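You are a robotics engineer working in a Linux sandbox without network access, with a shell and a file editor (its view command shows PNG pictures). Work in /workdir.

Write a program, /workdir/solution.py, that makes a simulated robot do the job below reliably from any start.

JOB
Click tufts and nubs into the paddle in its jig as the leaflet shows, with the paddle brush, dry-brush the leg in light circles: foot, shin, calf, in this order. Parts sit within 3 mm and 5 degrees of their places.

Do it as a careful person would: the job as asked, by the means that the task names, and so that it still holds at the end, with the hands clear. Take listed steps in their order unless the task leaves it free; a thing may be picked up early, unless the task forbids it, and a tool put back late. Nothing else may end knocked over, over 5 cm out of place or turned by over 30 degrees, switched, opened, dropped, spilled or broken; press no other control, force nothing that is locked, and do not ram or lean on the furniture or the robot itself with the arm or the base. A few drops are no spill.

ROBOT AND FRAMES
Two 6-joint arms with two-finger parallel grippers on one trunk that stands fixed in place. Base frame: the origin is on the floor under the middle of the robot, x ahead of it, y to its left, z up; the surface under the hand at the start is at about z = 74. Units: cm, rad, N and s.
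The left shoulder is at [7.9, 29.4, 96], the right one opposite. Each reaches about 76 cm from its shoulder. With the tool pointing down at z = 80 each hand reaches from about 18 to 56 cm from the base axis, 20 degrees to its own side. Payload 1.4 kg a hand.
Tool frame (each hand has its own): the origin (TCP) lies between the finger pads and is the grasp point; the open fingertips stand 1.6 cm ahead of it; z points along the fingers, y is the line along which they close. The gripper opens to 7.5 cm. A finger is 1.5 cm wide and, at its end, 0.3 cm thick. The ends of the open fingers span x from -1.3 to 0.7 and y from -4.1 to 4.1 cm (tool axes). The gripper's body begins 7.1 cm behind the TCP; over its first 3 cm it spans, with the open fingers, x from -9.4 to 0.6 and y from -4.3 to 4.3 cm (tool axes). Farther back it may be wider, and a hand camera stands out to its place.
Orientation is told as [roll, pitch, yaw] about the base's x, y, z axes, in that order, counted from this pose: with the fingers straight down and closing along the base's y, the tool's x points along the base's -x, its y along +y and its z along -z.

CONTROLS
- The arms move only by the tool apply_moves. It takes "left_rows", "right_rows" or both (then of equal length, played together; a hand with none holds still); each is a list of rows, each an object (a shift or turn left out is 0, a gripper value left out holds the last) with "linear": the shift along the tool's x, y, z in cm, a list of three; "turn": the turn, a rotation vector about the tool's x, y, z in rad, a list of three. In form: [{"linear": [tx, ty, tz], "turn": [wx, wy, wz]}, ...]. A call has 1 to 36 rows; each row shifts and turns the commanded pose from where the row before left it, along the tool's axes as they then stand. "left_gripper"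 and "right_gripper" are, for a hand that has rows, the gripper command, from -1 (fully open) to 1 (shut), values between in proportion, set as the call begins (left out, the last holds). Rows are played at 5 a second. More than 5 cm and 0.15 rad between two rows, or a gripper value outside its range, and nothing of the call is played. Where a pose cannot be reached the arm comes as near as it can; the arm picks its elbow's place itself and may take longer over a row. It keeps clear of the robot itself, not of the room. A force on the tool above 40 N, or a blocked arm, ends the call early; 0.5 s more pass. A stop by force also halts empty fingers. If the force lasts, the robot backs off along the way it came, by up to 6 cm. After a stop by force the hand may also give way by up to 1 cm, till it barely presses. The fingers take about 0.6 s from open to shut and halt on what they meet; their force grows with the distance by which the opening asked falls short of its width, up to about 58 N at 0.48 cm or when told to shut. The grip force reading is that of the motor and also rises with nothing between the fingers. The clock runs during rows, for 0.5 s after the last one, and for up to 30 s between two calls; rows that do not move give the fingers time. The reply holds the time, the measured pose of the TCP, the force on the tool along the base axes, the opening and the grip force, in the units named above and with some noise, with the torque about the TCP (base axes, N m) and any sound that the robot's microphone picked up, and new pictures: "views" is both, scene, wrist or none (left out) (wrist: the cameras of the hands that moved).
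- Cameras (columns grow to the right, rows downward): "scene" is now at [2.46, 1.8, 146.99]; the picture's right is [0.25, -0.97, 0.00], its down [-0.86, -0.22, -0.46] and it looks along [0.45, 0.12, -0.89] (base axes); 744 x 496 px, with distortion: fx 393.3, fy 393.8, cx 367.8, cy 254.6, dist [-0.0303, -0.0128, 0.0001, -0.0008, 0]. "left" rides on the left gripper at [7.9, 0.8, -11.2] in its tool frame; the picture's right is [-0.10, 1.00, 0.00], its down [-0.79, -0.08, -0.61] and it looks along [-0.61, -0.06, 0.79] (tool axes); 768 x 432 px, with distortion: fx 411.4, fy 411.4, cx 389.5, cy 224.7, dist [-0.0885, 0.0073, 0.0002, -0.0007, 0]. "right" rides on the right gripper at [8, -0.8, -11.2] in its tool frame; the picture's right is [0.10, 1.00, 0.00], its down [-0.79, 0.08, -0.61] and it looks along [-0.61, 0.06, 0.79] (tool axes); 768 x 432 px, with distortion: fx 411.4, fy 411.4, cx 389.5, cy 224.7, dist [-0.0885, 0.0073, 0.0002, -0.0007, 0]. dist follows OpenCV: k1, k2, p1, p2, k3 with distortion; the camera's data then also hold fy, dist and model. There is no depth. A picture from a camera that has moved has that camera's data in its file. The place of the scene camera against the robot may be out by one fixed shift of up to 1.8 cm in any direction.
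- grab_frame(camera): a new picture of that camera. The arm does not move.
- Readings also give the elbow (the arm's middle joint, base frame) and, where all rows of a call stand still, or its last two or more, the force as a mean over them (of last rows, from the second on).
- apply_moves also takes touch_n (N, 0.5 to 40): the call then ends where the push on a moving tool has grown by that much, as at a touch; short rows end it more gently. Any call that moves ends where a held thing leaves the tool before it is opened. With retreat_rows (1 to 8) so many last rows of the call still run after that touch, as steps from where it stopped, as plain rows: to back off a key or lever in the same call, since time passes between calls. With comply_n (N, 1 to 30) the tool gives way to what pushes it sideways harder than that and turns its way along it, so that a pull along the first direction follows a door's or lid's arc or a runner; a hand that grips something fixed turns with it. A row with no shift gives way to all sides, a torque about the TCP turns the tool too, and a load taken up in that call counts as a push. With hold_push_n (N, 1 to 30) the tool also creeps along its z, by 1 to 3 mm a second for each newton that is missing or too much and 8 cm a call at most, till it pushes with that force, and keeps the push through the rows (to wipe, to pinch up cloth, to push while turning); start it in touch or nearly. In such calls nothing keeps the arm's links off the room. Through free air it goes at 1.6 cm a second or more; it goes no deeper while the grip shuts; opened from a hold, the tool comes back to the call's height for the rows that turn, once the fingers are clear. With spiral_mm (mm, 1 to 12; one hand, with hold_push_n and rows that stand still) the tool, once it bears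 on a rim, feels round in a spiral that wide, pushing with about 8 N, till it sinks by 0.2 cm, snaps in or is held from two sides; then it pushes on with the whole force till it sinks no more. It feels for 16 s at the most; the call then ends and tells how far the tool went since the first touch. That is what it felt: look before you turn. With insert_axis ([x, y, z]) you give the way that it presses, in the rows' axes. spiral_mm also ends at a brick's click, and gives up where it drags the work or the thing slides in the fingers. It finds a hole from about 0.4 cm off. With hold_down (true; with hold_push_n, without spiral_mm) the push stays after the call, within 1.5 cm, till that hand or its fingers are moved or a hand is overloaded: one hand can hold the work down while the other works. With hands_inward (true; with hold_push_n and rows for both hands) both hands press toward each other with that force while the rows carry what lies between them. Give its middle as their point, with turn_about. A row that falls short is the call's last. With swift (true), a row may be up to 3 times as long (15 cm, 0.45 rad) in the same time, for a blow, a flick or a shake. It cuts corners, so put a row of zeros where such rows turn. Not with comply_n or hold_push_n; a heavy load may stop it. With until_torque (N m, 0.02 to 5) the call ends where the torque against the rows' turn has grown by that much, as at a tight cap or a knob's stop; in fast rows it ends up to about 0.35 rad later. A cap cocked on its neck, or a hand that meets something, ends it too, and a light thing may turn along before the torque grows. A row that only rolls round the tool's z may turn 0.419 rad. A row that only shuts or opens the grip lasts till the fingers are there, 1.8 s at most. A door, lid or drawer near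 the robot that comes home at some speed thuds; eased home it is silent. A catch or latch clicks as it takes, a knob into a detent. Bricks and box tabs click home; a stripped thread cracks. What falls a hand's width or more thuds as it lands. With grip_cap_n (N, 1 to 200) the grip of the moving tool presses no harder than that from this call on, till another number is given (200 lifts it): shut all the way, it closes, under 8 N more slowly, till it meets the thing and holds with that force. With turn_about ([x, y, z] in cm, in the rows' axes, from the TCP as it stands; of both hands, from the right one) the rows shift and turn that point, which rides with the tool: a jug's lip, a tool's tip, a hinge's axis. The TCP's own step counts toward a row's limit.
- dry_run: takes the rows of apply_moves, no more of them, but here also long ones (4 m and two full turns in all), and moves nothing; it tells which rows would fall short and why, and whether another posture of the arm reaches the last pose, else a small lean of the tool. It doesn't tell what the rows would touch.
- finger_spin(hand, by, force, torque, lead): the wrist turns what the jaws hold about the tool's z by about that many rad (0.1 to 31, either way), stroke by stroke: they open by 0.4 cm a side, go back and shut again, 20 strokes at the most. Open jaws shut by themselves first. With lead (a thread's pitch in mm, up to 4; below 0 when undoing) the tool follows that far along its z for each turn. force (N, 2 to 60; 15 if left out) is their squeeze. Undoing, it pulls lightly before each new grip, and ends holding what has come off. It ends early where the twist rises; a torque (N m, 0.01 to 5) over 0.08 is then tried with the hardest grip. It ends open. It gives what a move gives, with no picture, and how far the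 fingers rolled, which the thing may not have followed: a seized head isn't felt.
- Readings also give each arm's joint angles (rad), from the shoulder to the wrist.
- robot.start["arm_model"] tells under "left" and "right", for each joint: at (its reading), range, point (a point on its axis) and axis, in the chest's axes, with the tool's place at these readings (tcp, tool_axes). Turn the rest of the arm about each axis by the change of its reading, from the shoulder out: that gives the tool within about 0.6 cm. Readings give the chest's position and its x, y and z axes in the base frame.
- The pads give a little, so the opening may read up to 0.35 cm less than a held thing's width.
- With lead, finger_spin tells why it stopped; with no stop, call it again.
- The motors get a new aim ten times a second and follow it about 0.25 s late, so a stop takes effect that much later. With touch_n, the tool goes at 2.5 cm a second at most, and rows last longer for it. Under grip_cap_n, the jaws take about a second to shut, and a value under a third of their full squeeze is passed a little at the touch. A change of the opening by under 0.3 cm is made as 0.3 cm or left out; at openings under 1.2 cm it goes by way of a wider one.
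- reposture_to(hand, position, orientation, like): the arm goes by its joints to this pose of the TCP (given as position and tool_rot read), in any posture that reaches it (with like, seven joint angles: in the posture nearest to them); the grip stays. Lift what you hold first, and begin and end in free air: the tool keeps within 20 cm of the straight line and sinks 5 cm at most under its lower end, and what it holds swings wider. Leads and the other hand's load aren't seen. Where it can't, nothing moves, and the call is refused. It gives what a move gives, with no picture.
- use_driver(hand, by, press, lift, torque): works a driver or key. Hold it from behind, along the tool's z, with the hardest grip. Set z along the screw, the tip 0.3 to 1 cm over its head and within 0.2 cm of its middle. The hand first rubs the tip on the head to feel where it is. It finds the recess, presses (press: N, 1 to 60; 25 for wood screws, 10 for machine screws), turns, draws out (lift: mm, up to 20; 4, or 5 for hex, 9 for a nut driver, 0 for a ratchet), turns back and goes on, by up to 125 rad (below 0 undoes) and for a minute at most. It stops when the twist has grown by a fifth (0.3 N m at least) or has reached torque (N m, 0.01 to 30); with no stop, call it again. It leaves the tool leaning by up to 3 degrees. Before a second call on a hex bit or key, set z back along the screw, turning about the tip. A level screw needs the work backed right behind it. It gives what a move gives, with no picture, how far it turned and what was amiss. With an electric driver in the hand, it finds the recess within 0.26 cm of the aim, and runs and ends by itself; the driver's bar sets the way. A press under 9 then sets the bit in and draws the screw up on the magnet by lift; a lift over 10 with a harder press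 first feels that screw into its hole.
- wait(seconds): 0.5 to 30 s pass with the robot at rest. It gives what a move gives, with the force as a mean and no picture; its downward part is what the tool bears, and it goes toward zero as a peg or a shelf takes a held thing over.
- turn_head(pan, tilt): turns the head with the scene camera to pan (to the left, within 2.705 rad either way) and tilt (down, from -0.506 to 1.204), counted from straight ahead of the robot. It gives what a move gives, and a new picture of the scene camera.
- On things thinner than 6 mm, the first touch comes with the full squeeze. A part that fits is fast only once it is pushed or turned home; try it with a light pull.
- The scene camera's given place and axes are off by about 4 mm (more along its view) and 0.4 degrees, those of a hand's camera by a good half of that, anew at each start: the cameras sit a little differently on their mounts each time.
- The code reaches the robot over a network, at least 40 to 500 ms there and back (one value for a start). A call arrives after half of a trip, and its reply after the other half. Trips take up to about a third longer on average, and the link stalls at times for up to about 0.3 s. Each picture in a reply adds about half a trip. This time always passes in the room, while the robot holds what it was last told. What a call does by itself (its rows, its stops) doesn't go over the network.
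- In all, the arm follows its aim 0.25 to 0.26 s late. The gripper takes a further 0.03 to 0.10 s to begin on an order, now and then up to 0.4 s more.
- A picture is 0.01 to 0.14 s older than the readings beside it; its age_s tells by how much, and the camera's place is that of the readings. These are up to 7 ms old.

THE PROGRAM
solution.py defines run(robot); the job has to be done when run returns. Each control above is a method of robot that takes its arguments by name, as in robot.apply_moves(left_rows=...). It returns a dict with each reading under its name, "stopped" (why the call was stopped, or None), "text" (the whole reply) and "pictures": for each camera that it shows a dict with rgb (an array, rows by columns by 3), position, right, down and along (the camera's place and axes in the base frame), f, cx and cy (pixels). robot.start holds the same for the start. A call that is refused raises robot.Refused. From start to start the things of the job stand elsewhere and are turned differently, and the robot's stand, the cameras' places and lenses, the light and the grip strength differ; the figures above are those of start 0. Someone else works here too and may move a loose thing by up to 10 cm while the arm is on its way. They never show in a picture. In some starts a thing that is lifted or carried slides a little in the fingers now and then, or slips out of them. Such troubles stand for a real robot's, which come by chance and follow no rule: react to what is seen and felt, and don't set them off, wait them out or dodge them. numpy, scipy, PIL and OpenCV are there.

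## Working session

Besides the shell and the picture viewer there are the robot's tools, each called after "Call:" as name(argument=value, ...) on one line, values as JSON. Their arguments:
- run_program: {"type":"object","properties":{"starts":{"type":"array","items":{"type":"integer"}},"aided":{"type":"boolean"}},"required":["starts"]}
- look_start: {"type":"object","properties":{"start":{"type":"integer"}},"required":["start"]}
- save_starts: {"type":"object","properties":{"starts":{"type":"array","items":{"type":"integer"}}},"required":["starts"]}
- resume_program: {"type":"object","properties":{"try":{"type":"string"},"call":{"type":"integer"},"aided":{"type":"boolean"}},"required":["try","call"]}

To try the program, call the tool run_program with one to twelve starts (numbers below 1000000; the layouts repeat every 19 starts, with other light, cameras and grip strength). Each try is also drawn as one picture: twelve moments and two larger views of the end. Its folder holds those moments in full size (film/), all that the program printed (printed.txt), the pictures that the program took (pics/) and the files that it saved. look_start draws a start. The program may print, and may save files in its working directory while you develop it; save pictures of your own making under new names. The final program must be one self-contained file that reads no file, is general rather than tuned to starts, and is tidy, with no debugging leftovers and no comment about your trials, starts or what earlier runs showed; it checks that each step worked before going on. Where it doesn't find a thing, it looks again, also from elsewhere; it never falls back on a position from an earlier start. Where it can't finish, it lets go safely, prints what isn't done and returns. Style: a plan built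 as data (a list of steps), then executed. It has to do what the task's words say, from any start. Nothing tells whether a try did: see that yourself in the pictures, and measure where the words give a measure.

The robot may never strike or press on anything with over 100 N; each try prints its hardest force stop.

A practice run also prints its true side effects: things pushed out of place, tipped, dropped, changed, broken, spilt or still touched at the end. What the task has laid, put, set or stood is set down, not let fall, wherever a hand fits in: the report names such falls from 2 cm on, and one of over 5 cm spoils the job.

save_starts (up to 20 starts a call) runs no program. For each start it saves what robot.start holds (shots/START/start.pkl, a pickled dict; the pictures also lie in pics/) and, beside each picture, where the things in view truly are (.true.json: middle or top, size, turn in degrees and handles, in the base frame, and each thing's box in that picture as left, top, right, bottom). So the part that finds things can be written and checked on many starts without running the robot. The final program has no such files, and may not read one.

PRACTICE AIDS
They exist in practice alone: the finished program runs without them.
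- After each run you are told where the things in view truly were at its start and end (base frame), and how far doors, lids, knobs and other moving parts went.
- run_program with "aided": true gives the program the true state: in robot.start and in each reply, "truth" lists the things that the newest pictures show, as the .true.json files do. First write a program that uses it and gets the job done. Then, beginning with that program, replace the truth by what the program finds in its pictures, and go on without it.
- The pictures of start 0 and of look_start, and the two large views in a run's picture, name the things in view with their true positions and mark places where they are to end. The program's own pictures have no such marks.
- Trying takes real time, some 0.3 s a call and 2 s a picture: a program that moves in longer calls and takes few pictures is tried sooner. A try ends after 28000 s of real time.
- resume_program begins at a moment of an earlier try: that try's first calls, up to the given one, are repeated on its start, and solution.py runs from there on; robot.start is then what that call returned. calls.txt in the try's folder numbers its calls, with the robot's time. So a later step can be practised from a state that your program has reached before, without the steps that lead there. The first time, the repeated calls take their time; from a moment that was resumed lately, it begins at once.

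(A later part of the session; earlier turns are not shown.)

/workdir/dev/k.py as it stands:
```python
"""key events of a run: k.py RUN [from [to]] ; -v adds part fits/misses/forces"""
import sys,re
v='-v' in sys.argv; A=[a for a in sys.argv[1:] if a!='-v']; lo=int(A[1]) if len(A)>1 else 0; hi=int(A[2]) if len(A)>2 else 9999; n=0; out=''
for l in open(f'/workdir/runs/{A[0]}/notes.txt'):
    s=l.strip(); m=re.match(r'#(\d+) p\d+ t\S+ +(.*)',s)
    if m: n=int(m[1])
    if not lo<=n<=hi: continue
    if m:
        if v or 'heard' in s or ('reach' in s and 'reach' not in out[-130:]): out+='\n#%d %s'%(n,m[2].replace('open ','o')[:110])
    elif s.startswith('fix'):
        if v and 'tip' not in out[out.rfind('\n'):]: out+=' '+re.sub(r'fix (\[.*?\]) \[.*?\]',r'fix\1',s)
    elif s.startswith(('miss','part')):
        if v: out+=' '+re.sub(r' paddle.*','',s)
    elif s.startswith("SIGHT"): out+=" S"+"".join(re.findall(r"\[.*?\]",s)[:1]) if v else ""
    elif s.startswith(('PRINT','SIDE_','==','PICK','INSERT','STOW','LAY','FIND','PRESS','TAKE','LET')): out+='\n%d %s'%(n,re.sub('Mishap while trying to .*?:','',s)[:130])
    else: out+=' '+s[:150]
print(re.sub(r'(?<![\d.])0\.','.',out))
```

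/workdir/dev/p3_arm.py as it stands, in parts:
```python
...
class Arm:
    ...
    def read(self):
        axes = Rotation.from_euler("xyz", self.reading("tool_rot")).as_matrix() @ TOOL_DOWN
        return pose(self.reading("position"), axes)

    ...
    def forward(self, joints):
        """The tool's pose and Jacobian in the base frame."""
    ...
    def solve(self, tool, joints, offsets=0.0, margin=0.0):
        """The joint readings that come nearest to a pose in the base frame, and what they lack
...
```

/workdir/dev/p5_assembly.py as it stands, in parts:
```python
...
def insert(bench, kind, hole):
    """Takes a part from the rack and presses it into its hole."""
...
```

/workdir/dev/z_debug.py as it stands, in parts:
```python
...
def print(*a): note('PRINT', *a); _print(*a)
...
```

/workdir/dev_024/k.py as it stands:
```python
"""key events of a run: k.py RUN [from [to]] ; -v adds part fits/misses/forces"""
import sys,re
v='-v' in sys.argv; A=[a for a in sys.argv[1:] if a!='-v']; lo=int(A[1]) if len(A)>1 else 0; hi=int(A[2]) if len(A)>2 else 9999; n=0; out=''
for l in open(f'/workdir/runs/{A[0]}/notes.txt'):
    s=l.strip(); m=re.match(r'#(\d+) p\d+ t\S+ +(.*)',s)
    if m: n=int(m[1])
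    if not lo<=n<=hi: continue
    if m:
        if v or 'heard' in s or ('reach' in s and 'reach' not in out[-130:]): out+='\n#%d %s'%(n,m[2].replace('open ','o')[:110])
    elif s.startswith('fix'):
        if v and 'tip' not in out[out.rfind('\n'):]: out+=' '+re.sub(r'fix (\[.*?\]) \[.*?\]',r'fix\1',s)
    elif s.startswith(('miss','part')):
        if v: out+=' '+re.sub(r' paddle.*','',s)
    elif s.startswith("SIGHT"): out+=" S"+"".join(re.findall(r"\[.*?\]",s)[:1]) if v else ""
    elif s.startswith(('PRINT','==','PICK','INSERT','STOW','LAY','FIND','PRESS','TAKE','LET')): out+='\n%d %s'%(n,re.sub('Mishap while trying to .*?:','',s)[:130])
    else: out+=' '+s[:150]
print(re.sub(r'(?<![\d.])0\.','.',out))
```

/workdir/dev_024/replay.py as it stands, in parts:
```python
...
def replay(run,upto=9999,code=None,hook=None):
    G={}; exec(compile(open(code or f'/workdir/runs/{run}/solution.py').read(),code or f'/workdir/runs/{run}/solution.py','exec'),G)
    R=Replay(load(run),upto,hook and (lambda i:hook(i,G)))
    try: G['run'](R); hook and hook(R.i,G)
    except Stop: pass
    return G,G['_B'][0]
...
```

```bash
cd /workdir; cat dev/ins2.py; echo ------; cat dev/ins3.py; echo -----; sed -n '/^def lower_peg/,/^def over_hole/p' dev_024/p5_assembly.py; sed -n '/def nudge/,/def play/p' dev_024/p3_arm.py
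```

```text
import sys,glob,re,numpy as np
np.set_printoptions(precision=2,suppress=True,formatter={'float':lambda x:'%5.2f'%x})
vec=lambda s:np.array([float(x) for x in re.findall(r'-?\d+\.?\d*',s)])
rows=[]
for rid in sys.argv[1:]:
  for d in sorted(glob.glob(f'runs/{rid}_start*')):
    try: T=open(d+'/notes.txt').read()
    except: continue
    for blk in re.split(r'\n(?=INSERT)',T)[1:]:
        head=blk.split('\n')[0]
        if not head.startswith('INSERT 78.2'): continue
        blk=re.split(r'\n(?===|PRINT|PRESS_HOME|PICK)',blk)[0]
        aside,tilt=vec(head)[-2:]
        calls=[]
        for c in re.split(r'\n(?=  #)',blk)[1:]:
            n=int(re.match(r'  #(\d+)',c)[1]); F=re.search(r'F\[(.*?)\]',c); m=re.findall(r'miss \[(.*?)\]',c); p=re.findall(r'part (\w+) ([\d.]+) \[(.*?)\]',c)
            calls.append(dict(n=n,F=vec(F[1]) if F else None,m=vec(m[0]) if m else None,p=p,snap='snap' in c,pop='pop' in c))
        desc=[i for i,c in enumerate(calls) if c['m'] is not None and not c['p']]
        kind=next((c['p'][0][0] for c in calls if c['p']),'?')
        if not desc: print(d[5:],calls[0]['n'],'no descent'); continue
        i=desc[0]; sn=[j-desc[-1] for j,c in enumerate(calls) if c['snap']]
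        slide=sum((vec(c['p'][0][2]) for c in calls[:i] if c['p']),np.zeros(6))
        rows.append((tilt,len(desc),calls[i]['F'][2],calls[i]['m'][2],sn[0] if sn else 9))
        if len(desc)>1 or not sn or sn[0]>1 or any(c['pop'] for c in calls) or calls[i]['m'][2]<-.35:
            print(d[5:],calls[i]['n'],kind,'tilt %.2f as %.2f'%(tilt,aside),'desc',len(desc),'before',calls[i-1]['m'][:2],'after',calls[i]['m'],'F',calls[i]['F'][2],'snap',sn,'pop' if any(c['pop'] for c in calls) else '','slide',slide[:3])
A=np.array(rows); print(len(A))
for lo,hi in((0,.35),(.35,.5),(.5,.65),(.65,1)):
    B=A[(A[:,0]>=lo)&(A[:,0]<hi)]; print(lo,hi,len(B),'multi',(B[:,1]>1).sum(),'late snap',(B[:,4]>1).sum(),'none',(B[:,4]==9).sum())
------
exec(open('dev/ins2.py').read().split('        desc=')[0]+'''
        desc=[i for i,c in enumerate(calls) if c['m'] is not None and not c['p']]
        if not desc or '113' in d: continue
        P=[c['p'][0] for c in calls[:desc[0]] if c['p']]; S=np.array([vec(p[2]) for p in P])
        rows.append((P[0][0],d[5:],calls[0]['n'],np.linalg.norm(S[:,:3],axis=1).max(),np.linalg.norm(S.cumsum(0)[:,:3],axis=1).max(),min(float(p[1]) for p in P),float(P[0][1])))
''')
for k in('nub','pale','dark'):
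    A=np.array([r[3:] for r in rows if r[0]==k]); print(k,len(A)); print(np.percentile(A,[0,5,50,90,97,100],axis=0).T)
for r in rows:
    if r[4]>.09 or r[5]<.45: print(r[:3],np.array(r[3:]))
-----
def lower_peg(bench, part, home, rim):
    """Guides the held part's peg into a hole with its rim at some height; home() is the tool's
    pose once it is in. Where the peg lands on the rim, the next aim allows for how it drifted.
    Where it lands too soon, the part has slid along the camera's line of sight."""
    arm, foot = part.holder, UP * PEG / 2

    def lower(height, aside, pace=0.15):
        """Returns how far beside the hole the peg then is."""
        arm.nudge(pose(aside + UP * height) @ home(), apply(part.offset, foot), pace).play(views="wrist")
        must_look(bench, arm)
        if height > PEG:
            check_held(bench, part)
        return -arm.miss(home(), apply(part.offset, foot)) * (1, 1, 0)

    arm.to(raised(home(), CARRY_Z - rim + PEG), 0.8).pause().to(raised(home(), 3.4), 0.25).pause().play(views="wrist")
    must_look(bench, arm)
    check_held(bench, part)
    drift = np.zeros(3)
    for farther in (0, 0, 0.15, -0.15, 0.3):
        aside = -0.7 * drift - farther * arm.frame[:3, 0] * (1, 1, 0)
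        lower(1.7, aside)
        for attempt, height in enumerate((1.25, 1.15, 1.1, 1.05, 1.05, 1.05)):
            start = lower(height, aside)
            if norm(start - aside) < 0.08 + 0.015 * attempt or arm.push > TOUCH:
                break
        if arm.push < TOUCH:
            drift = lower(-0.2, aside, 0.07) - start
        above = apply(part.frame, PART[part.kind][0].points)[:, 2].min() - rim
        if above < -0.18:
            return
        if above > 0.2 and arm.push > TOUCH:
            sight = part.frame[:3, 3] - arm.camera[:3, 3]
            part.put(pose(sight * (0.1 - min(above, 0.5)) / sight[2]) @ part.frame, arm)
    raise Failed("the peg doesn't find its hole")


def over_hole(bench, part, hole, heading):
    def nudge(self, goal, point=FINGERTIP, pace=0.15):
        """Changes the command by what a point of the tool lacks to its place at the goal, and by
        the play of the joints that turn back for it. Small turns only unsettle the arm."""
        way, turn = self.miss(goal, point) @ self.base[:3, :3], gap(self.frame, goal)[3:] @ self.base[:3, :3]
        way[:2] -= np.clip(0.2 * way[:2], -0.04, 0.04)
        axes = rot(turn * (norm(turn) > 0.04)) @ self.command[:3, :3]
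        end = pose(apply(self.command, point) + way - axes @ point, axes)
        change = self.solve(end, self.aim, margin=0.03)[0] - self.aim
        change += (TRAIL * np.sign(change) - self.trail) * np.minimum(1, np.abs(change) / (0.001 + TRAIL / 2))
        return self.queue(self.forward(self.aim + change)[0], pace).pause()

    def play(self, opening=None, **options):
```

```bash
cd /workdir; cat dev/replay.py; grep -n "paddle \[" runs/025_start2/notes.txt | awk -F'paddle' '{print $2}' | uniq -c | tail -40 | tr '\n' ';'
```

```text
"""load(run) -> log with pictures; replay(run, upto) -> (namespace, bench) state just after call #upto was processed (old code of that run)."""
import pickle, glob, json, numpy as np, sys, time
from PIL import Image
class Lazy(dict):
    def __missing__(s,k):
        if k!='rgb': raise KeyError(k)
        return np.array(Image.open(s['file']).convert('RGB'))
def load(run):
    d=f'/workdir/runs/{run}'; L=pickle.load(open(d+'/log.pkl','rb'))
    F={c:sorted(glob.glob(f'{d}/pics/*_{c}.png')) for c in ('left','right','scene')}
    for c,k,r in L:
        for cam in r['pictures']: r['pictures'][cam]=Lazy(r['pictures'][cam],file=F[cam].pop(0) if F[cam] else None)
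    return L
class Stop(BaseException): pass
class Replay:
    class Refused(Exception): pass
    def __init__(s,L,upto,hook=None): s.L,s.i,s.upto,s.start,s.hook=L,0,upto,L[0][2],hook
    def __getattr__(s,n):
        def f(**k):
            if s.hook: s.hook(s.i)
            if s.i>=min(s.upto,len(s.L)-1): raise Stop
            s.i+=1; return s.L[s.i][2]
        return f
def replay(run,upto=9999,code=None,hook=None):
    G={}; exec(compile(open(code or f'/workdir/runs/{run}/solution.py').read(),code or f'/workdir/runs/{run}/solution.py','exec'),G)
    R=Replay(load(run),upto,hook and (lambda i:hook(i,G)))
    try: G['run'](R); hook and hook(R.i,G)
    except Stop: pass
    return G,G['_B'][0]
def draw(G,b,solids=None,s=2,crop=(140,0,640,300)):
    import cv2
    v=b.view; scene=G['placed'](solids or sum(b.layers(),[]),G['inverse'](b.viewer.camera))
    o=v.outline(scene,4,'board'); t,c=v.edges(o,2)
    im=cv2.resize(v.rgb,None,fx=s,fy=s,interpolation=cv2.INTER_CUBIC)
    for p,q,k in zip(o.pixels,t,c):
        cv2.circle(im,tuple(np.round((p+.5)*s-.5).astype(int).tolist()),1,(0,255,0) if k and np.linalg.norm(p-q)<1.5 else (255,0,0),-1)
    return im[int(crop[1]*s):int(crop[3]*s),int(crop[0]*s):int(crop[2]*s)][::-1,::-1]
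def sheet(ims,cols=2,out='/workdir/v/a.png'):
    while len(ims)%cols: ims=ims+[ims[0]*0]
    Image.fromarray(np.vstack([np.hstack(ims[i:i+cols]) for i in range(0,len(ims),cols)])).save(out)
if __name__=='__main__':   # replay.py cols scale crop|full run:call,call ...
    cols,sc=int(sys.argv[1]),float(sys.argv[2]); crop=(0,0,768,432) if sys.argv[3]=='full' else tuple(map(int,sys.argv[3].split(','))); ims=[]
    for a in sys.argv[4:]:
        run,c=a.split(':'); c=list(map(int,c.split(',')))
        replay(run,max(c),hook=lambda i,G: i in c and ims.append(draw(G,G['_B'][0],None,sc,crop)))
    sheet(ims,cols)
      3  [0.04 -0.09 -0.46];      2  [0.17 -0.14 -0.73];      1  [0.18 -0.15 -0.59];      1  [0.19 -0.16 -0.61];      1  [0.24 -0.18 -0.80];      1  [0.25 -0.18 -0.77];      1  [0.26 -0.19 -0.79];      1  [0.27 -0.20 -0.87];      1  [0.26 -0.19 -0.87];      1  [0.27 -0.20 -0.84];      1  [0.37 -0.11 -2.18];      1  [0.54 -0.00 -3.48];      3  [0.56 0.06 -3.49];      1  [0.60 0.06 -3.47];      1  [0.59 0.07 -3.40];      1  [0.59 0.07 -3.35];      1  [0.60 0.07 -3.36];      1  [0.59 0.07 -3.32];      1  [0.60 0.07 -3.35];      1  [0.59 0.07 -3.33];      6  [0.60 0.08 -3.38];      1  [0.58 0.09 -3.30];      1  [0.60 0.08 -3.41];      1  [0.60 0.08 -3.40];      1  [0.60 0.08 -3.41];     10  [0.60 0.08 -3.39];      1  [0.59 0.09 -3.31];      1  [0.60 0.08 -3.40];      1  [0.60 0.08 -3.42];     10  [0.61 0.09 -3.50];      1  [0.59 0.09 -3.48];      2  [0.60 0.09 -3.53];      5  [0.61 0.09 -3.63];      1  [0.59 0.10 -3.56];      1  [0.60 0.09 -3.60];      1  [0.59 0.09 -3.60];      1  [0.60 0.09 -3.67];      1  [0.60 0.08 -3.63];      1  [0.59 0.09 -3.61];      1  [0.60 0.08 -3.66];
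```

```bash
cd /workdir; python3 dev/replay.py 2 2 190,30,590,330 025_start2:158,189,221 025_start1:102; python3 dev/k.py 025_start2 222 300 | cut -c1-200; python3 dev/k.py 025_start2 224 240 -v | cut -c1-200
```

```text
Mishap while trying to click a nub part into the middle far hole: the part sits askew in the fingers.
Mishap while trying to click a pale part into the tip hole: the part sits askew in the fingers.
Mishap while trying to click a pale part into the tip hole: the part sits askew in the fingers.
Mishap while trying to click a pale part into the tip hole: the part sits askew in the fingers.
Mishap while trying to click a dark part into the first right hole: the part sits askew in the fingers.
Mishap while trying to click a pale part into the tip hole: the part sits askew in the fingers.

224 PRINT  the part is not to be seen from the side. RECOVER
227 == click a pale part into the tip hole
227 STOW
227 INSERT 76.6 [-14.56 -22.15 79.68] [-.00 .55]
234 FIND_PART FOUND [-14.25 -22.49 77.55] [-.00 -.00 1.00] TRUE pale bristle tuft [-.45 .23 .11] 0 mine .0
238 PICK left pale [-14.25 -22.49 75.90] [.00 .61 1.80]
244 INSERT 78.2 [4.98 .30 80.87] [-.37 .61]
#254 L11 o1.61 F[-4.5, 4.2, 24.0] heard: snap
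257 == take the hands away
258 PRINT Done.

#224 R12 o7.50 F[-2.1, 1.5, -2.2]
224 PRINT  the part is not to be seen from the side. RECOVER
#225 R1 o7.50 F[-3.0, 1.3, -1.8]
#226 L13 o1.58 F[-2.6, -1.1, -1.4]
#227 turn_head
227 == click a pale part into the tip hole
227 STOW
227 INSERT 76.6 [-14.56 -22.15 79.68] [-.00 .55]
#228 L24 o1.58 F[1.0, -.1, 1.8] fix[-.04 .24 -.47] tip [-14.25 -22.66 81.51] sup .83 part pale .84 [.00 .00 .01 -.03 .15 -.00] miss [.18 -.16 -1.96]
#229 L6 o1.58 F[-1.2, -.6, 2.2] fix[-.04 .00 -.00] tip [-14.11 -22.81 79.57] sup .89 part pale .79 [-.01 .01 -.01 -.15 .26 -.01] miss [.04 -.01 -1.21]
#230 L4 o1.58 F[-.2, -.2, 1.7] fix[.00 .04 -.01] tip [-14.03 -22.80 78.56] sup .89 miss [-.04 -.03 -.20]
#231 L3 o1.58 F[-5.3, 7.7, 4.7] fix[.15 .09 .07] tip [-14.04 -22.79 78.36] sup .89 miss [-.03 -.03 -.00]
#232 L7 o1.67 F[2.2, -3.2, 4.3]
#233 L1 o2.98 F[1.6, -.7, 1.4]
#234 L6 o2.98 F[1.2, -.2, -1.4]
234 FIND_PART
#235 L17 o2.98 F[-2.3, -1.9, -1.4]
#236 turn_head S[-13.48 -22.87 77.40]
#237 R10 o7.50 F[-2.2, -.2, -1.2] fix[.02 -.02 -.06] tip [-18.50 -24.64 83.94] sup .73 S[-12.64 -21.79 77.40] S[-13.46 -22.15 78.25]
#238 R8 o7.50 F[-3.6, .3, 1.0] fix[-.04 .03 .06] tip [-16.06 -27.12 84.13] sup .82 FOUND [-14.25 -22.49 77.55] [-.00 -.00 1.00] TRUE pale bristle tuft [-.45 .23 .11] 0 mine .0
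238 PICK left pale [-14.25 -22.49 75.90] [.00 .61 1.80]
#239 R15 o7.50 F[-2.3, 1.5, -2.1]
#240 L19 o2.98 F[-5.7, 7.0, -.3] fix[.01 -.09 -.06] tip [-14.02 -22.96 86.95] sup .91
```

View /workdir/v/a.png

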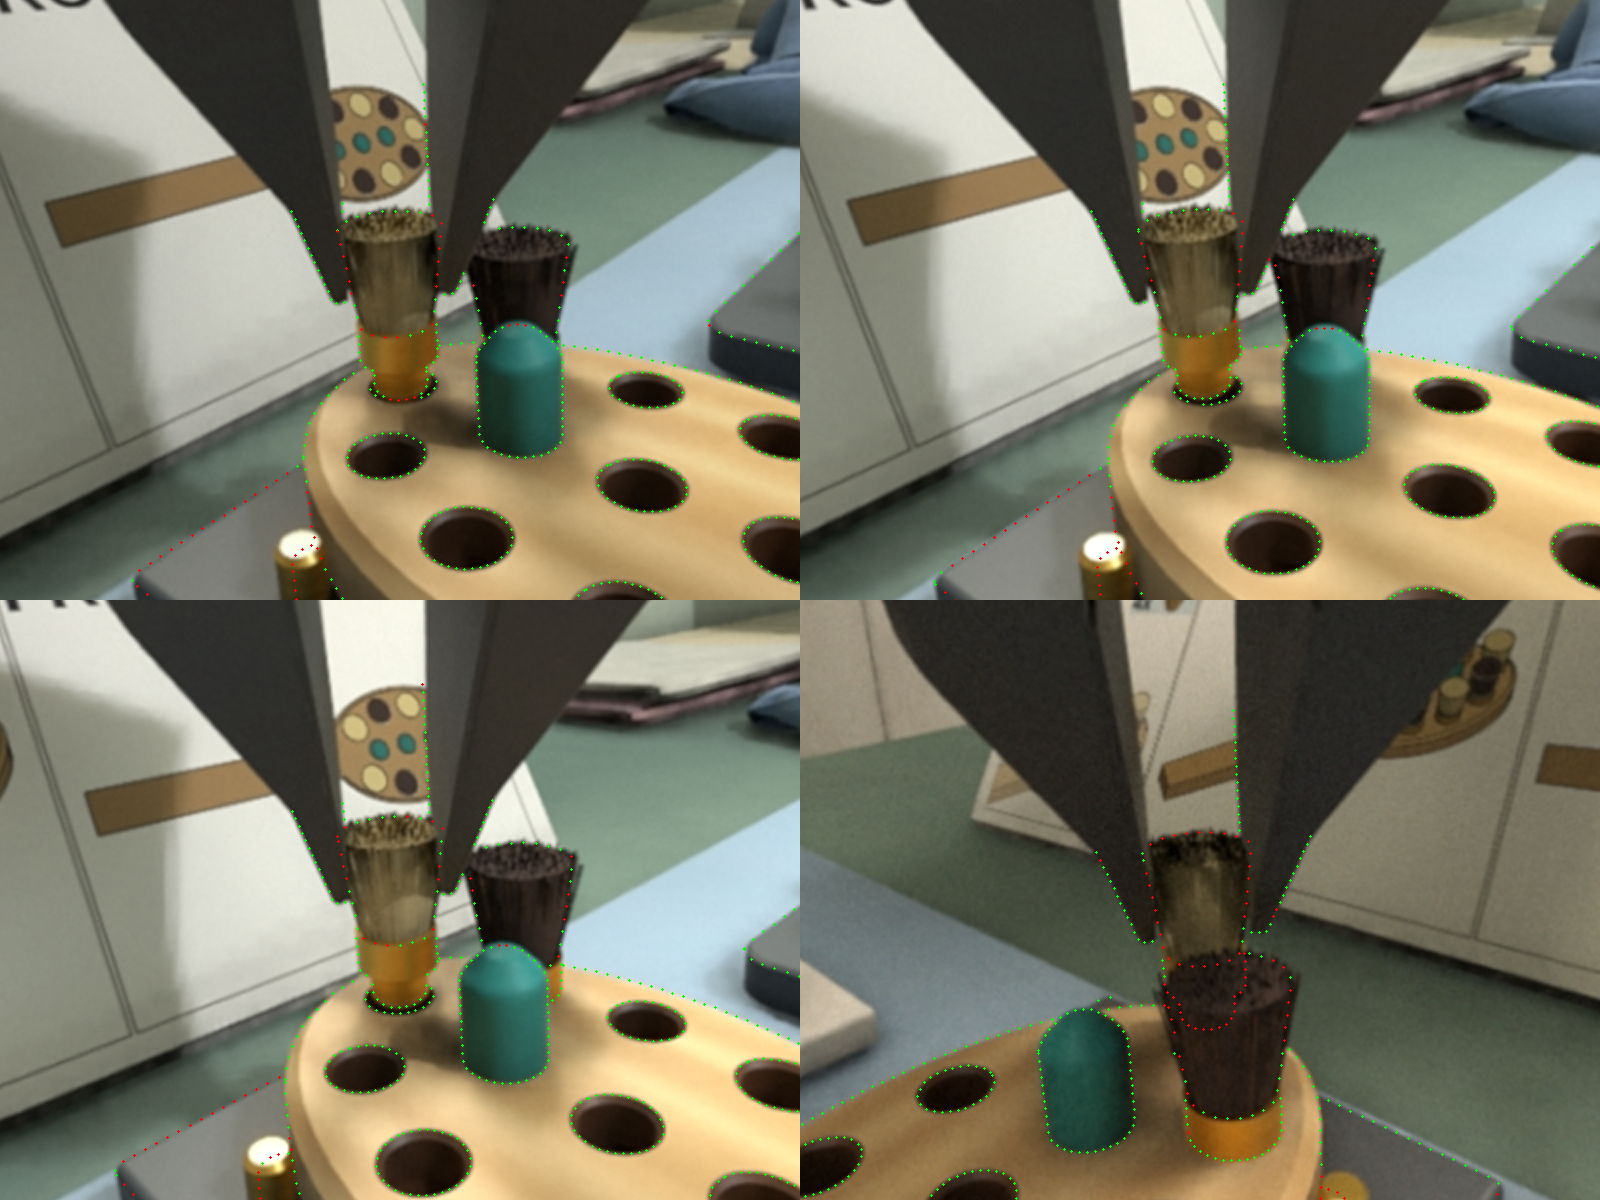

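```bash
cd /workdir; cat dev/an20.py; echo ----; cat dev/an23.py
```

```text
"""collect nudges by replaying run 024"""
import sys; sys.path.insert(0,'dev')
from replay import *
import os
from multiprocessing import Pool
def one(run):
    G={}; exec(compile(open(f'runs/{run}/solution.py').read(),'s','exec'),G); A=G['Arm']; D=[]; old=A.nudge
    def st(a):
        J=a.forward(a.joints)[1]
        return dict(q=a.joints.copy(),aim=a.aim.copy(),trail=a.trail.copy(),tau=np.r_[a.reading('ft_force'),100*a.reading('torque')]@J,F=a.reading('ft_force'),frame=a.frame,J=a.forward(a.joints+a.offsets)[1],pad=G['_B'][0].paddle.frame,slack=a.slack.copy())
    def nudge(a,goal,point=G['FINGERTIP'],pace=.15):
        d=dict(run=run,call=R.i+1,side=a.side,pre=st(a),goal=goal,point=point,who=sys._getframe(1).f_code.co_name,pace=pace); D.append(d); return old(a,goal,point,pace)
    A.nudge=nudge
    oc=G['must_look']
    def ml(b,a):
        oc(b,a)
        if D and D[-1]['call']==R.i: D[-1]['post']=st(a)
    G['must_look']=ml
    def stop(*a): raise Stop
    G['take_brush']=stop; G['_print']=lambda *a:0
    R=Replay(load(run),9999)
    try: G['run'](R)
    except Stop: pass
    return [d for d in D if 'post' in d]
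if __name__=='__main__':
    import cv2; cv2.setNumThreads(1)
    runs=[f'024_start{s}' for s in (112,114,115,116,117,118,119,120,121,122,123)]
    pickle.dump(sum(Pool(2).map(one,runs),[]),open('dev/nudges.pkl','wb'))
----
exec(open('dev/an21.py').read().split('for name,S')[0])
ims=[]
for d in D:
    d['s']=np.sign(d['pre']['trail'][0]*d['Jp'][1,0]); d['cmd']=d['Jp']@(d['post']['aim']-d['pre']['aim']); d['full']=abs(d['pre']['trail'][0])>.0024
G=[[d for d in F if d['who']==w and not d['final'] and d['want'][2]<-1 and d['full']] for w in('pick','lower')]
H=[[d for d in F if d['who']==w and not d['final'] and d['want'][2]>-1 and d['full']] for w in('pick','lower')]
for name,GG in(('first',G),('later',H)):
    ims.append(panel([([d['s']*d['cmd'][1] for d in U],[d['s']*(d['got']-d['cmd'])[1] for d in U]) for U in GG],name+' got-cmd vs cmd',500,330,(-.8,.8),(-.4,.4)))
    ims.append(panel([([d['s']*d['cmd'][1] for d in U],[d['s']*(d['enc']-d['cmd'])[1] for d in U]) for U in GG],name+' enc-cmd vs cmd',500,330,(-.8,.8),(-.4,.4)))
    ims.append(panel([([d['s']*d['want'][1] for d in U],[d['s']*(d['got']-d['want'])[1] for d in U]) for U in GG],name+' err vs want',500,330,(-.8,.8),(-.4,.4)))
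for k in (0,2): ims.append(panel([([d['cmd'][0] for d in U],[(d['got']-d['cmd'])[k] for d in U]) for U in G],'first got-cmd %d vs radial cmd'%k,500,330,(-.8,.8),(-.4,.4)))
ims.append(panel([([abs(d['Jp'][1,0]) for d in U],[(d['got']-d['cmd'])[0] for d in U]) for U in G],'first radial err vs radius',500,330,None,(-.4,.4)))
sheet(ims,3)
```

```bash
cd /workdir; cat > dev/seq.py <<'E'
"""miss sequences of picks and insertions: seq.py RUNID [PICK|INSERT]"""
import sys,glob,re,numpy as np
vec=lambda s:np.array([float(x) for x in re.findall(r'-?\d+\.?\d*',s)])
what=sys.argv[2] if len(sys.argv)>2 else 'INSERT'
for d in sorted(glob.glob(f'runs/{sys.argv[1]}*')):
    try: T=open(d+'/notes.txt').read()
    except: continue
    for blk in re.split(r'\n(?=%s)'%what,T)[1:]:
        head=blk.split('\n')[0]
        blk=re.split(r'\n(?===|PRINT|PRESS_HOME|PICK|INSERT|FIND|SIDE_V)',blk)[0]
        out=[];n0=None
        for c in re.split(r'\n(?=  #)',blk)[1:]:
            n=int(re.match(r'  #(\d+)',c)[1]); n0=n0 or n; F=re.search(r'F\[(.*?)\]',c); m=re.findall(r'miss \[(.*?)\]',c)
            if m: out.append('%d,%d,%d'%tuple(np.round(vec(m[0])*100))+('F%d'%vec(F[1])[2] if vec(F[1])[2]>3 else ''))
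            if 'snap' in c: out.append('S')
        if len(out)>1 or what=='PICK': print(d[14:],n0,vec(head)[-2:] if what=='INSERT' else vec(head)[-3:-1],' '.join(out))
E
python3 dev/seq.py 025; python3 dev/seq.py 025 PICK
```

```text
0 15 [-0.01  0.26] -22,8,-272 4,0,-112 -1,2,-31 -2,2,-11F8 S
0 28 [-0.13  0.27] 22,4,-253 -22,-11,-119 6,-2,-108 0,0,-34 4,-1,-6F9 S
1 15 [0.01 0.32] 26,-36,-225 -19,-1,-146 39,-5,-75F3 -32,10,-159 11,3,-102 -3,3,-59 1,-1,-13F9 S
1 32 [-0.38  0.5 ] 40,-23,-252 -2,1,-136 -1,0,-53F4
1 42 [0.   0.45] 43,0,-226 -8,-2,-119 -1,-5,-98 -6,-2,-66 2,1,-14F10
1 57 [-0.25  0.31] 18,-14,-249 62,-20,-76 -55,12,-167 15,-1,-57 6,-1,-143 3,-6,-34 2,-5,-12F5 S
1 81 [-0.    0.55] 35,-6,-257 -9,-14,-112 17,5,-115 -15,9,-131 6,-6,-111 -8,2,-35 -14,7,6F4
1 110 [-0.    0.45] 60,-34,-180 -19,7,-165 33,-21,-51 -31,12,-198 1,-4,-88 -8,2,-53 -3,0,9F4
1 130 [0.63 0.42] 35,-10,-175 -32,3,-199 41,-12,-76 -29,5,-140 21,-6,-77 -32,7,-185 32,-8,-76 -18,7,-83 6,-1,-13 3,0,-12 S
15 15 [0.   0.27] -20,3,-291 -4,-1,-120 1,-1,-32 1,0,-13F7 S
15 58 [0.62 0.29] 48,65,-272 -18,-13,-140 5,-19,-84 2,-6,-135 3,-5,-7F4 3,-5,-8F4 S
17 15 [0.   0.26] -29,1,-305 -4,-7,-107 1,0,-115 1,0,-33 -1,2,-12F5 S
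17 37 [0.7  0.75] 39,-5,-212 -9,-3,-128 0,5,-115 -20,13,-76F8
17 48 [0.   0.45] -7,-10,-253 2,5,-112 3,2,-27 0,4,-3F4
17 65 [-0.13  0.45] -24,0,-314 -1,9,-118 3,1,-113 -3,2,-35 -4,2,-4F6 S
17 79 [1.01 0.43] -8,68,-235 -3,-18,-119 10,-3,-93 -1,3,-149 -26,12,-77 -27,12,-76F13
17 92 [0.  0.3] -17,-62,-212 2,7,-117 2,5,-32 2,4,0F9
17 108 [-0.25  0.31] 15,-8,-202 -23,6,-182 2,-3,-90 2,-3,-44 3,-3,-10F3 S
2 15 [-0.   0.5] -20,-28,-282 1,18,-128 8,-21,-87 1,25,-147 -11,-16,-112 9,6,-113 -3,11,-61F3
2 53 [-0.   0.5] -11,-1,-312 2,5,-112 5,1,-29 2,1,-13F4 S
2 123 [-0.38  0.68] 14,23,-330 -16,-14,-112 13,-7,-88 -17,10,-148 21,-4,-81 -21,11,-160 11,-2,-98 3,1,-81F9
2 138 [-0.    0.55] 30,-15,-205 -4,-4,-122 -6,-1,-17 -9,5,3
2 154 [-0.39  0.61] 3,20,-304 -14,10,-112 19,-12,-69 -7,0,-152 -3,-1,-60F4
2 166 [-0.    0.55] 14,-12,-212 -8,-4,-120 13,-4,-91 -13,11,-152 7,-14,-77 -3,3,-136 -8,12,-44 2,-1,-2F6
2 186 [-0.38  0.62] 13,42,-257 -18,-14,-172 -3,-6,-92 -9,0,-66F4 -8,2,-64F14
2 198 [-0.    0.55] 25,-21,-188 -2,12,-124 13,-10,-76 -13,23,-160 12,-13,-73 -4,7,-146 -5,7,-51 -3,4,-2F9
2 218 [-0.25  0.61] 3,14,-269 5,11,-128 6,3,-119 -3,5,-66F6
2 228 [-0.    0.55] 18,-16,-196 4,-1,-121 -4,-3,-20 -3,-3,0F4
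2 245 [-0.37  0.61] 14,-17,-189 -30,16,-210 15,1,-62 15,2,-132 -20,15,-179 15,-2,-60 -14,1,-178 6,-6,-25 6,-5,-14F5 S
8 15 [-0.    0.25] 3,25,-257 0,-8,-130 -3,3,-114 -1,3,-30 0,3,-11F6 S
8 59 [0.88 0.28] 13,75,-231 -19,-30,-139 14,-3,-76 -17,4,-156 8,1,-107 -10,3,-61 4,-2,-11F9 S
0 10 [-0.    0.28] -8,-18,-227F3 2,11,-5
0 23 [0.   0.28] 17,-30,-228 2,5,0
0 37 [0.   0.28] 36,12,-231 -10,-8,3
1 10 [0.   0.34] 16,15,-276 -3,-15,10
1 26 [0.   0.52] 64,-31,-125 -25,10,-85 -3,-6,11
1 54 [0.   0.34] 46,-19,-206 -6,3,-16
1 68 [0.   0.43] 46,20,-239 -2,-12,-13
1 95 [0.   0.64] 58,-5,-190 -14,-4,-21 21,-14,50 -14,12,-66 8,-3,41
1 124 [0.   0.43] 39,-28,-180 -19,8,-63 12,-2,40 -8,12,-42 1,3,22
15 10 [-0.    0.28] 27,-18,-236 -10,-11,-4
15 23 [0.   0.28] 21,-18,-217 2,1,-1
15 53 [0.   0.28] -15,-38,-213 -10,-8,1
17 10 [-0.    0.28] 39,-9,-237F3 -13,-15,3
17 24 [-0.    0.28] 29,-27,-234 -8,8,5
17 59 [0.   0.43] 19,-30,-197 -20,25,-67 -1,-6,18
17 74 [0.   0.43] 11,-12,-220 -8,-2,-8
17 103 [0.   0.31] -14,6,-264 -8,-1,-9
2 10 [0.   0.52] 34,4,-237 -11,-3,-3
2 48 [0.   0.52] 26,-7,-269 -3,8,-10
2 61 [0.   0.55] 35,-21,-235 -11,4,-4
2 115 [0.  0.7] 47,7,-259 -19,-12,15 23,-18,70 -20,27,-56 9,-7,20
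2 149 [-0.    0.61] 9,18,-264 9,0,-5
2 181 [0.   0.61] 25,29,-260 -11,-6,-6
2 213 [0.   0.61] 5,-6,-255 -6,13,10
2 239 [0.   0.61] 20,-9,-236 2,13,-16 2,12,6
8 10 [0.   0.28] -5,-25,-255 3,13,-2
8 24 [0.   0.28] 22,-4,-245 -7,2,-7
8 54 [0.   0.28] -2,-18,-261 5,14,1
```

```bash
cd /workdir; cat > dev/an24.py <<'E'
import sys; sys.path.insert(0,'dev')
from replay import *
np.set_printoptions(precision=1,suppress=True,linewidth=200)
run,lo,hi=sys.argv[1],int(sys.argv[2]),int(sys.argv[3]); prev=[None]
f=lambda v:' '.join('%6.1f'%x for x in v)
def hook(i,G):
    G['_print']=lambda *a:0
    if lo<=i<=hi:
        a=G['_B'][0].viewer
        if prev[0] is not None and prev[0][2]!=i:
            J=a.forward(a.joints)[1]
            print(i,'daim',f((a.aim-prev[0][0])*1e3),'| aim-q',f((a.aim-a.joints)*1e3),'| up1',f(np.linalg.solve(J,[0,0,1,0,0,0])[1:4]*1e3),'tip',G['apply'](a.frame,G['FINGERTIP']))
        prev[0]=(a.aim.copy(),a.joints.copy(),i)
        if i==hi: print(a.forward(a.joints)[1][:3])
replay(run,hi,hook=hook)
E
python3 dev/an24.py 025_start1 130 139 & python3 dev/an24.py 025_start2 123 130 > /tmp/o2; wait; cat /tmp/o2
```

```text
131 daim    0.9  -24.7   79.5  -54.6    0.2    0.6 | aim-q   -1.6  -29.2   96.5  -77.5    1.3    6.1 | up1    0.9  -41.5   40.5 tip [5.70 -0.11 81.44]
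132 daim    0.6   35.0  -85.6   50.7    0.2    0.6 | aim-q   -1.9   28.4  -76.1   21.6    0.4    7.2 | up1   -4.3  -31.3   35.6 tip [5.02 0.03 80.21]
133 daim    0.2  -25.1   57.0  -31.9    0.1    0.2 | aim-q   -0.1  -30.7   69.0  -51.1    1.2    8.6 | up1   -0.0  -39.5   39.6 tip [5.69 -0.12 80.86]
134 daim    0.3   18.4  -53.1   34.8    0.1    0.3 | aim-q   -0.9   10.3  -47.3   15.1    0.8    7.3 | up1   -3.4  -33.0   36.4 tip [5.22 -0.02 80.22]
135 daim   -0.3  -26.2   76.9  -50.7   -0.0   -0.1 | aim-q   -1.1  -39.6  110.4  -82.9    2.2    9.1 | up1    1.6  -42.7   41.2 tip [5.72 -0.15 81.30]
136 daim    0.2   26.7  -69.4   42.7    0.1    0.1 | aim-q    0.4   11.4  -44.0    5.9    1.1    7.4 | up1   -3.7  -32.5   36.2 tip [5.11 -0.00 80.21]
137 daim   -3.0  -13.8   59.9  -46.2   -0.2   -0.6 | aim-q   -3.2  -24.6   72.1  -64.9    1.7    7.0 | up1   -1.0  -37.7   38.7 tip [5.60 -0.15 80.58]
138 daim   -0.4    6.3    0.8   -7.1   -0.0   -0.1 | aim-q   -1.0   -4.1    8.8  -25.1   -0.8    6.6 | up1   -4.9  -30.1   35.0 tip [5.39 -0.06 79.58]
139 daim   -0.0   27.7   15.3   21.4  -11.6    0.4 | aim-q   -0.5   24.8   18.8    1.7  -10.6    7.8 | up1   -5.2  -29.6   34.8 tip [5.42 -0.06 79.57]
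[[-10.28 -14.23 -24.91 -23.31 2.97 1.88]
 [-55.29 3.14 5.50 5.14 16.46 -3.97]
 [-0.00 -54.21 -30.17 -5.00 1.76 0.00]]
124 daim   10.7   -6.9   10.1   -3.8    2.1    2.8 | aim-q    4.2    2.1   13.0  -18.7   -8.4   -5.4 | up1  -12.2  -17.1   29.3 tip [5.68 -0.09 80.84]
125 daim    0.3    4.5  -21.4   16.9    0.2    0.3 | aim-q   -4.3   12.1  -21.9    0.3   -7.2   -5.0 | up1  -12.4  -16.7   29.1 tip [5.39 -0.16 80.62]
126 daim   -2.8   -7.3   25.6  -18.2   -0.3   -0.5 | aim-q   -7.8   -4.1   40.5  -42.2   -8.3   -6.2 | up1  -11.4  -18.5   29.9 tip [5.68 -0.32 81.21]
127 daim   -2.7    6.5  -28.7   22.3   -0.5   -0.7 | aim-q   -7.7    9.8  -23.4    2.5   -8.6   -5.5 | up1  -12.4  -16.6   29.1 tip [5.31 -0.19 80.54]
128 daim   -0.9   -8.2   32.2  -23.9   -0.3   -0.4 | aim-q   -6.7   -6.7   48.6  -47.8   -7.7   -4.2 | up1  -11.2  -18.8   30.0 tip [5.72 -0.33 81.32]
129 daim   -0.6   15.0   -1.4  -13.5   -0.2   -0.3 | aim-q   -7.1   17.0   10.8  -36.3   -9.7   -6.0 | up1  -12.3  -16.9   29.2 tip [5.41 -0.20 80.71]
130 daim  340.3 -376.1  219.7  501.1  262.0  340.1 | aim-q  333.3 -360.5  215.9  486.6  263.1  334.0 | up1  -12.9  -15.7   28.7 tip [5.48 -0.21 80.54]
[[-24.65 -13.44 -25.61 -20.12 7.46 -3.14]
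 [-55.19 5.38 10.25 8.05 14.82 -3.08]
 [-0.00 -58.40 -35.49 -10.96 -1.91 -0.13]]
```

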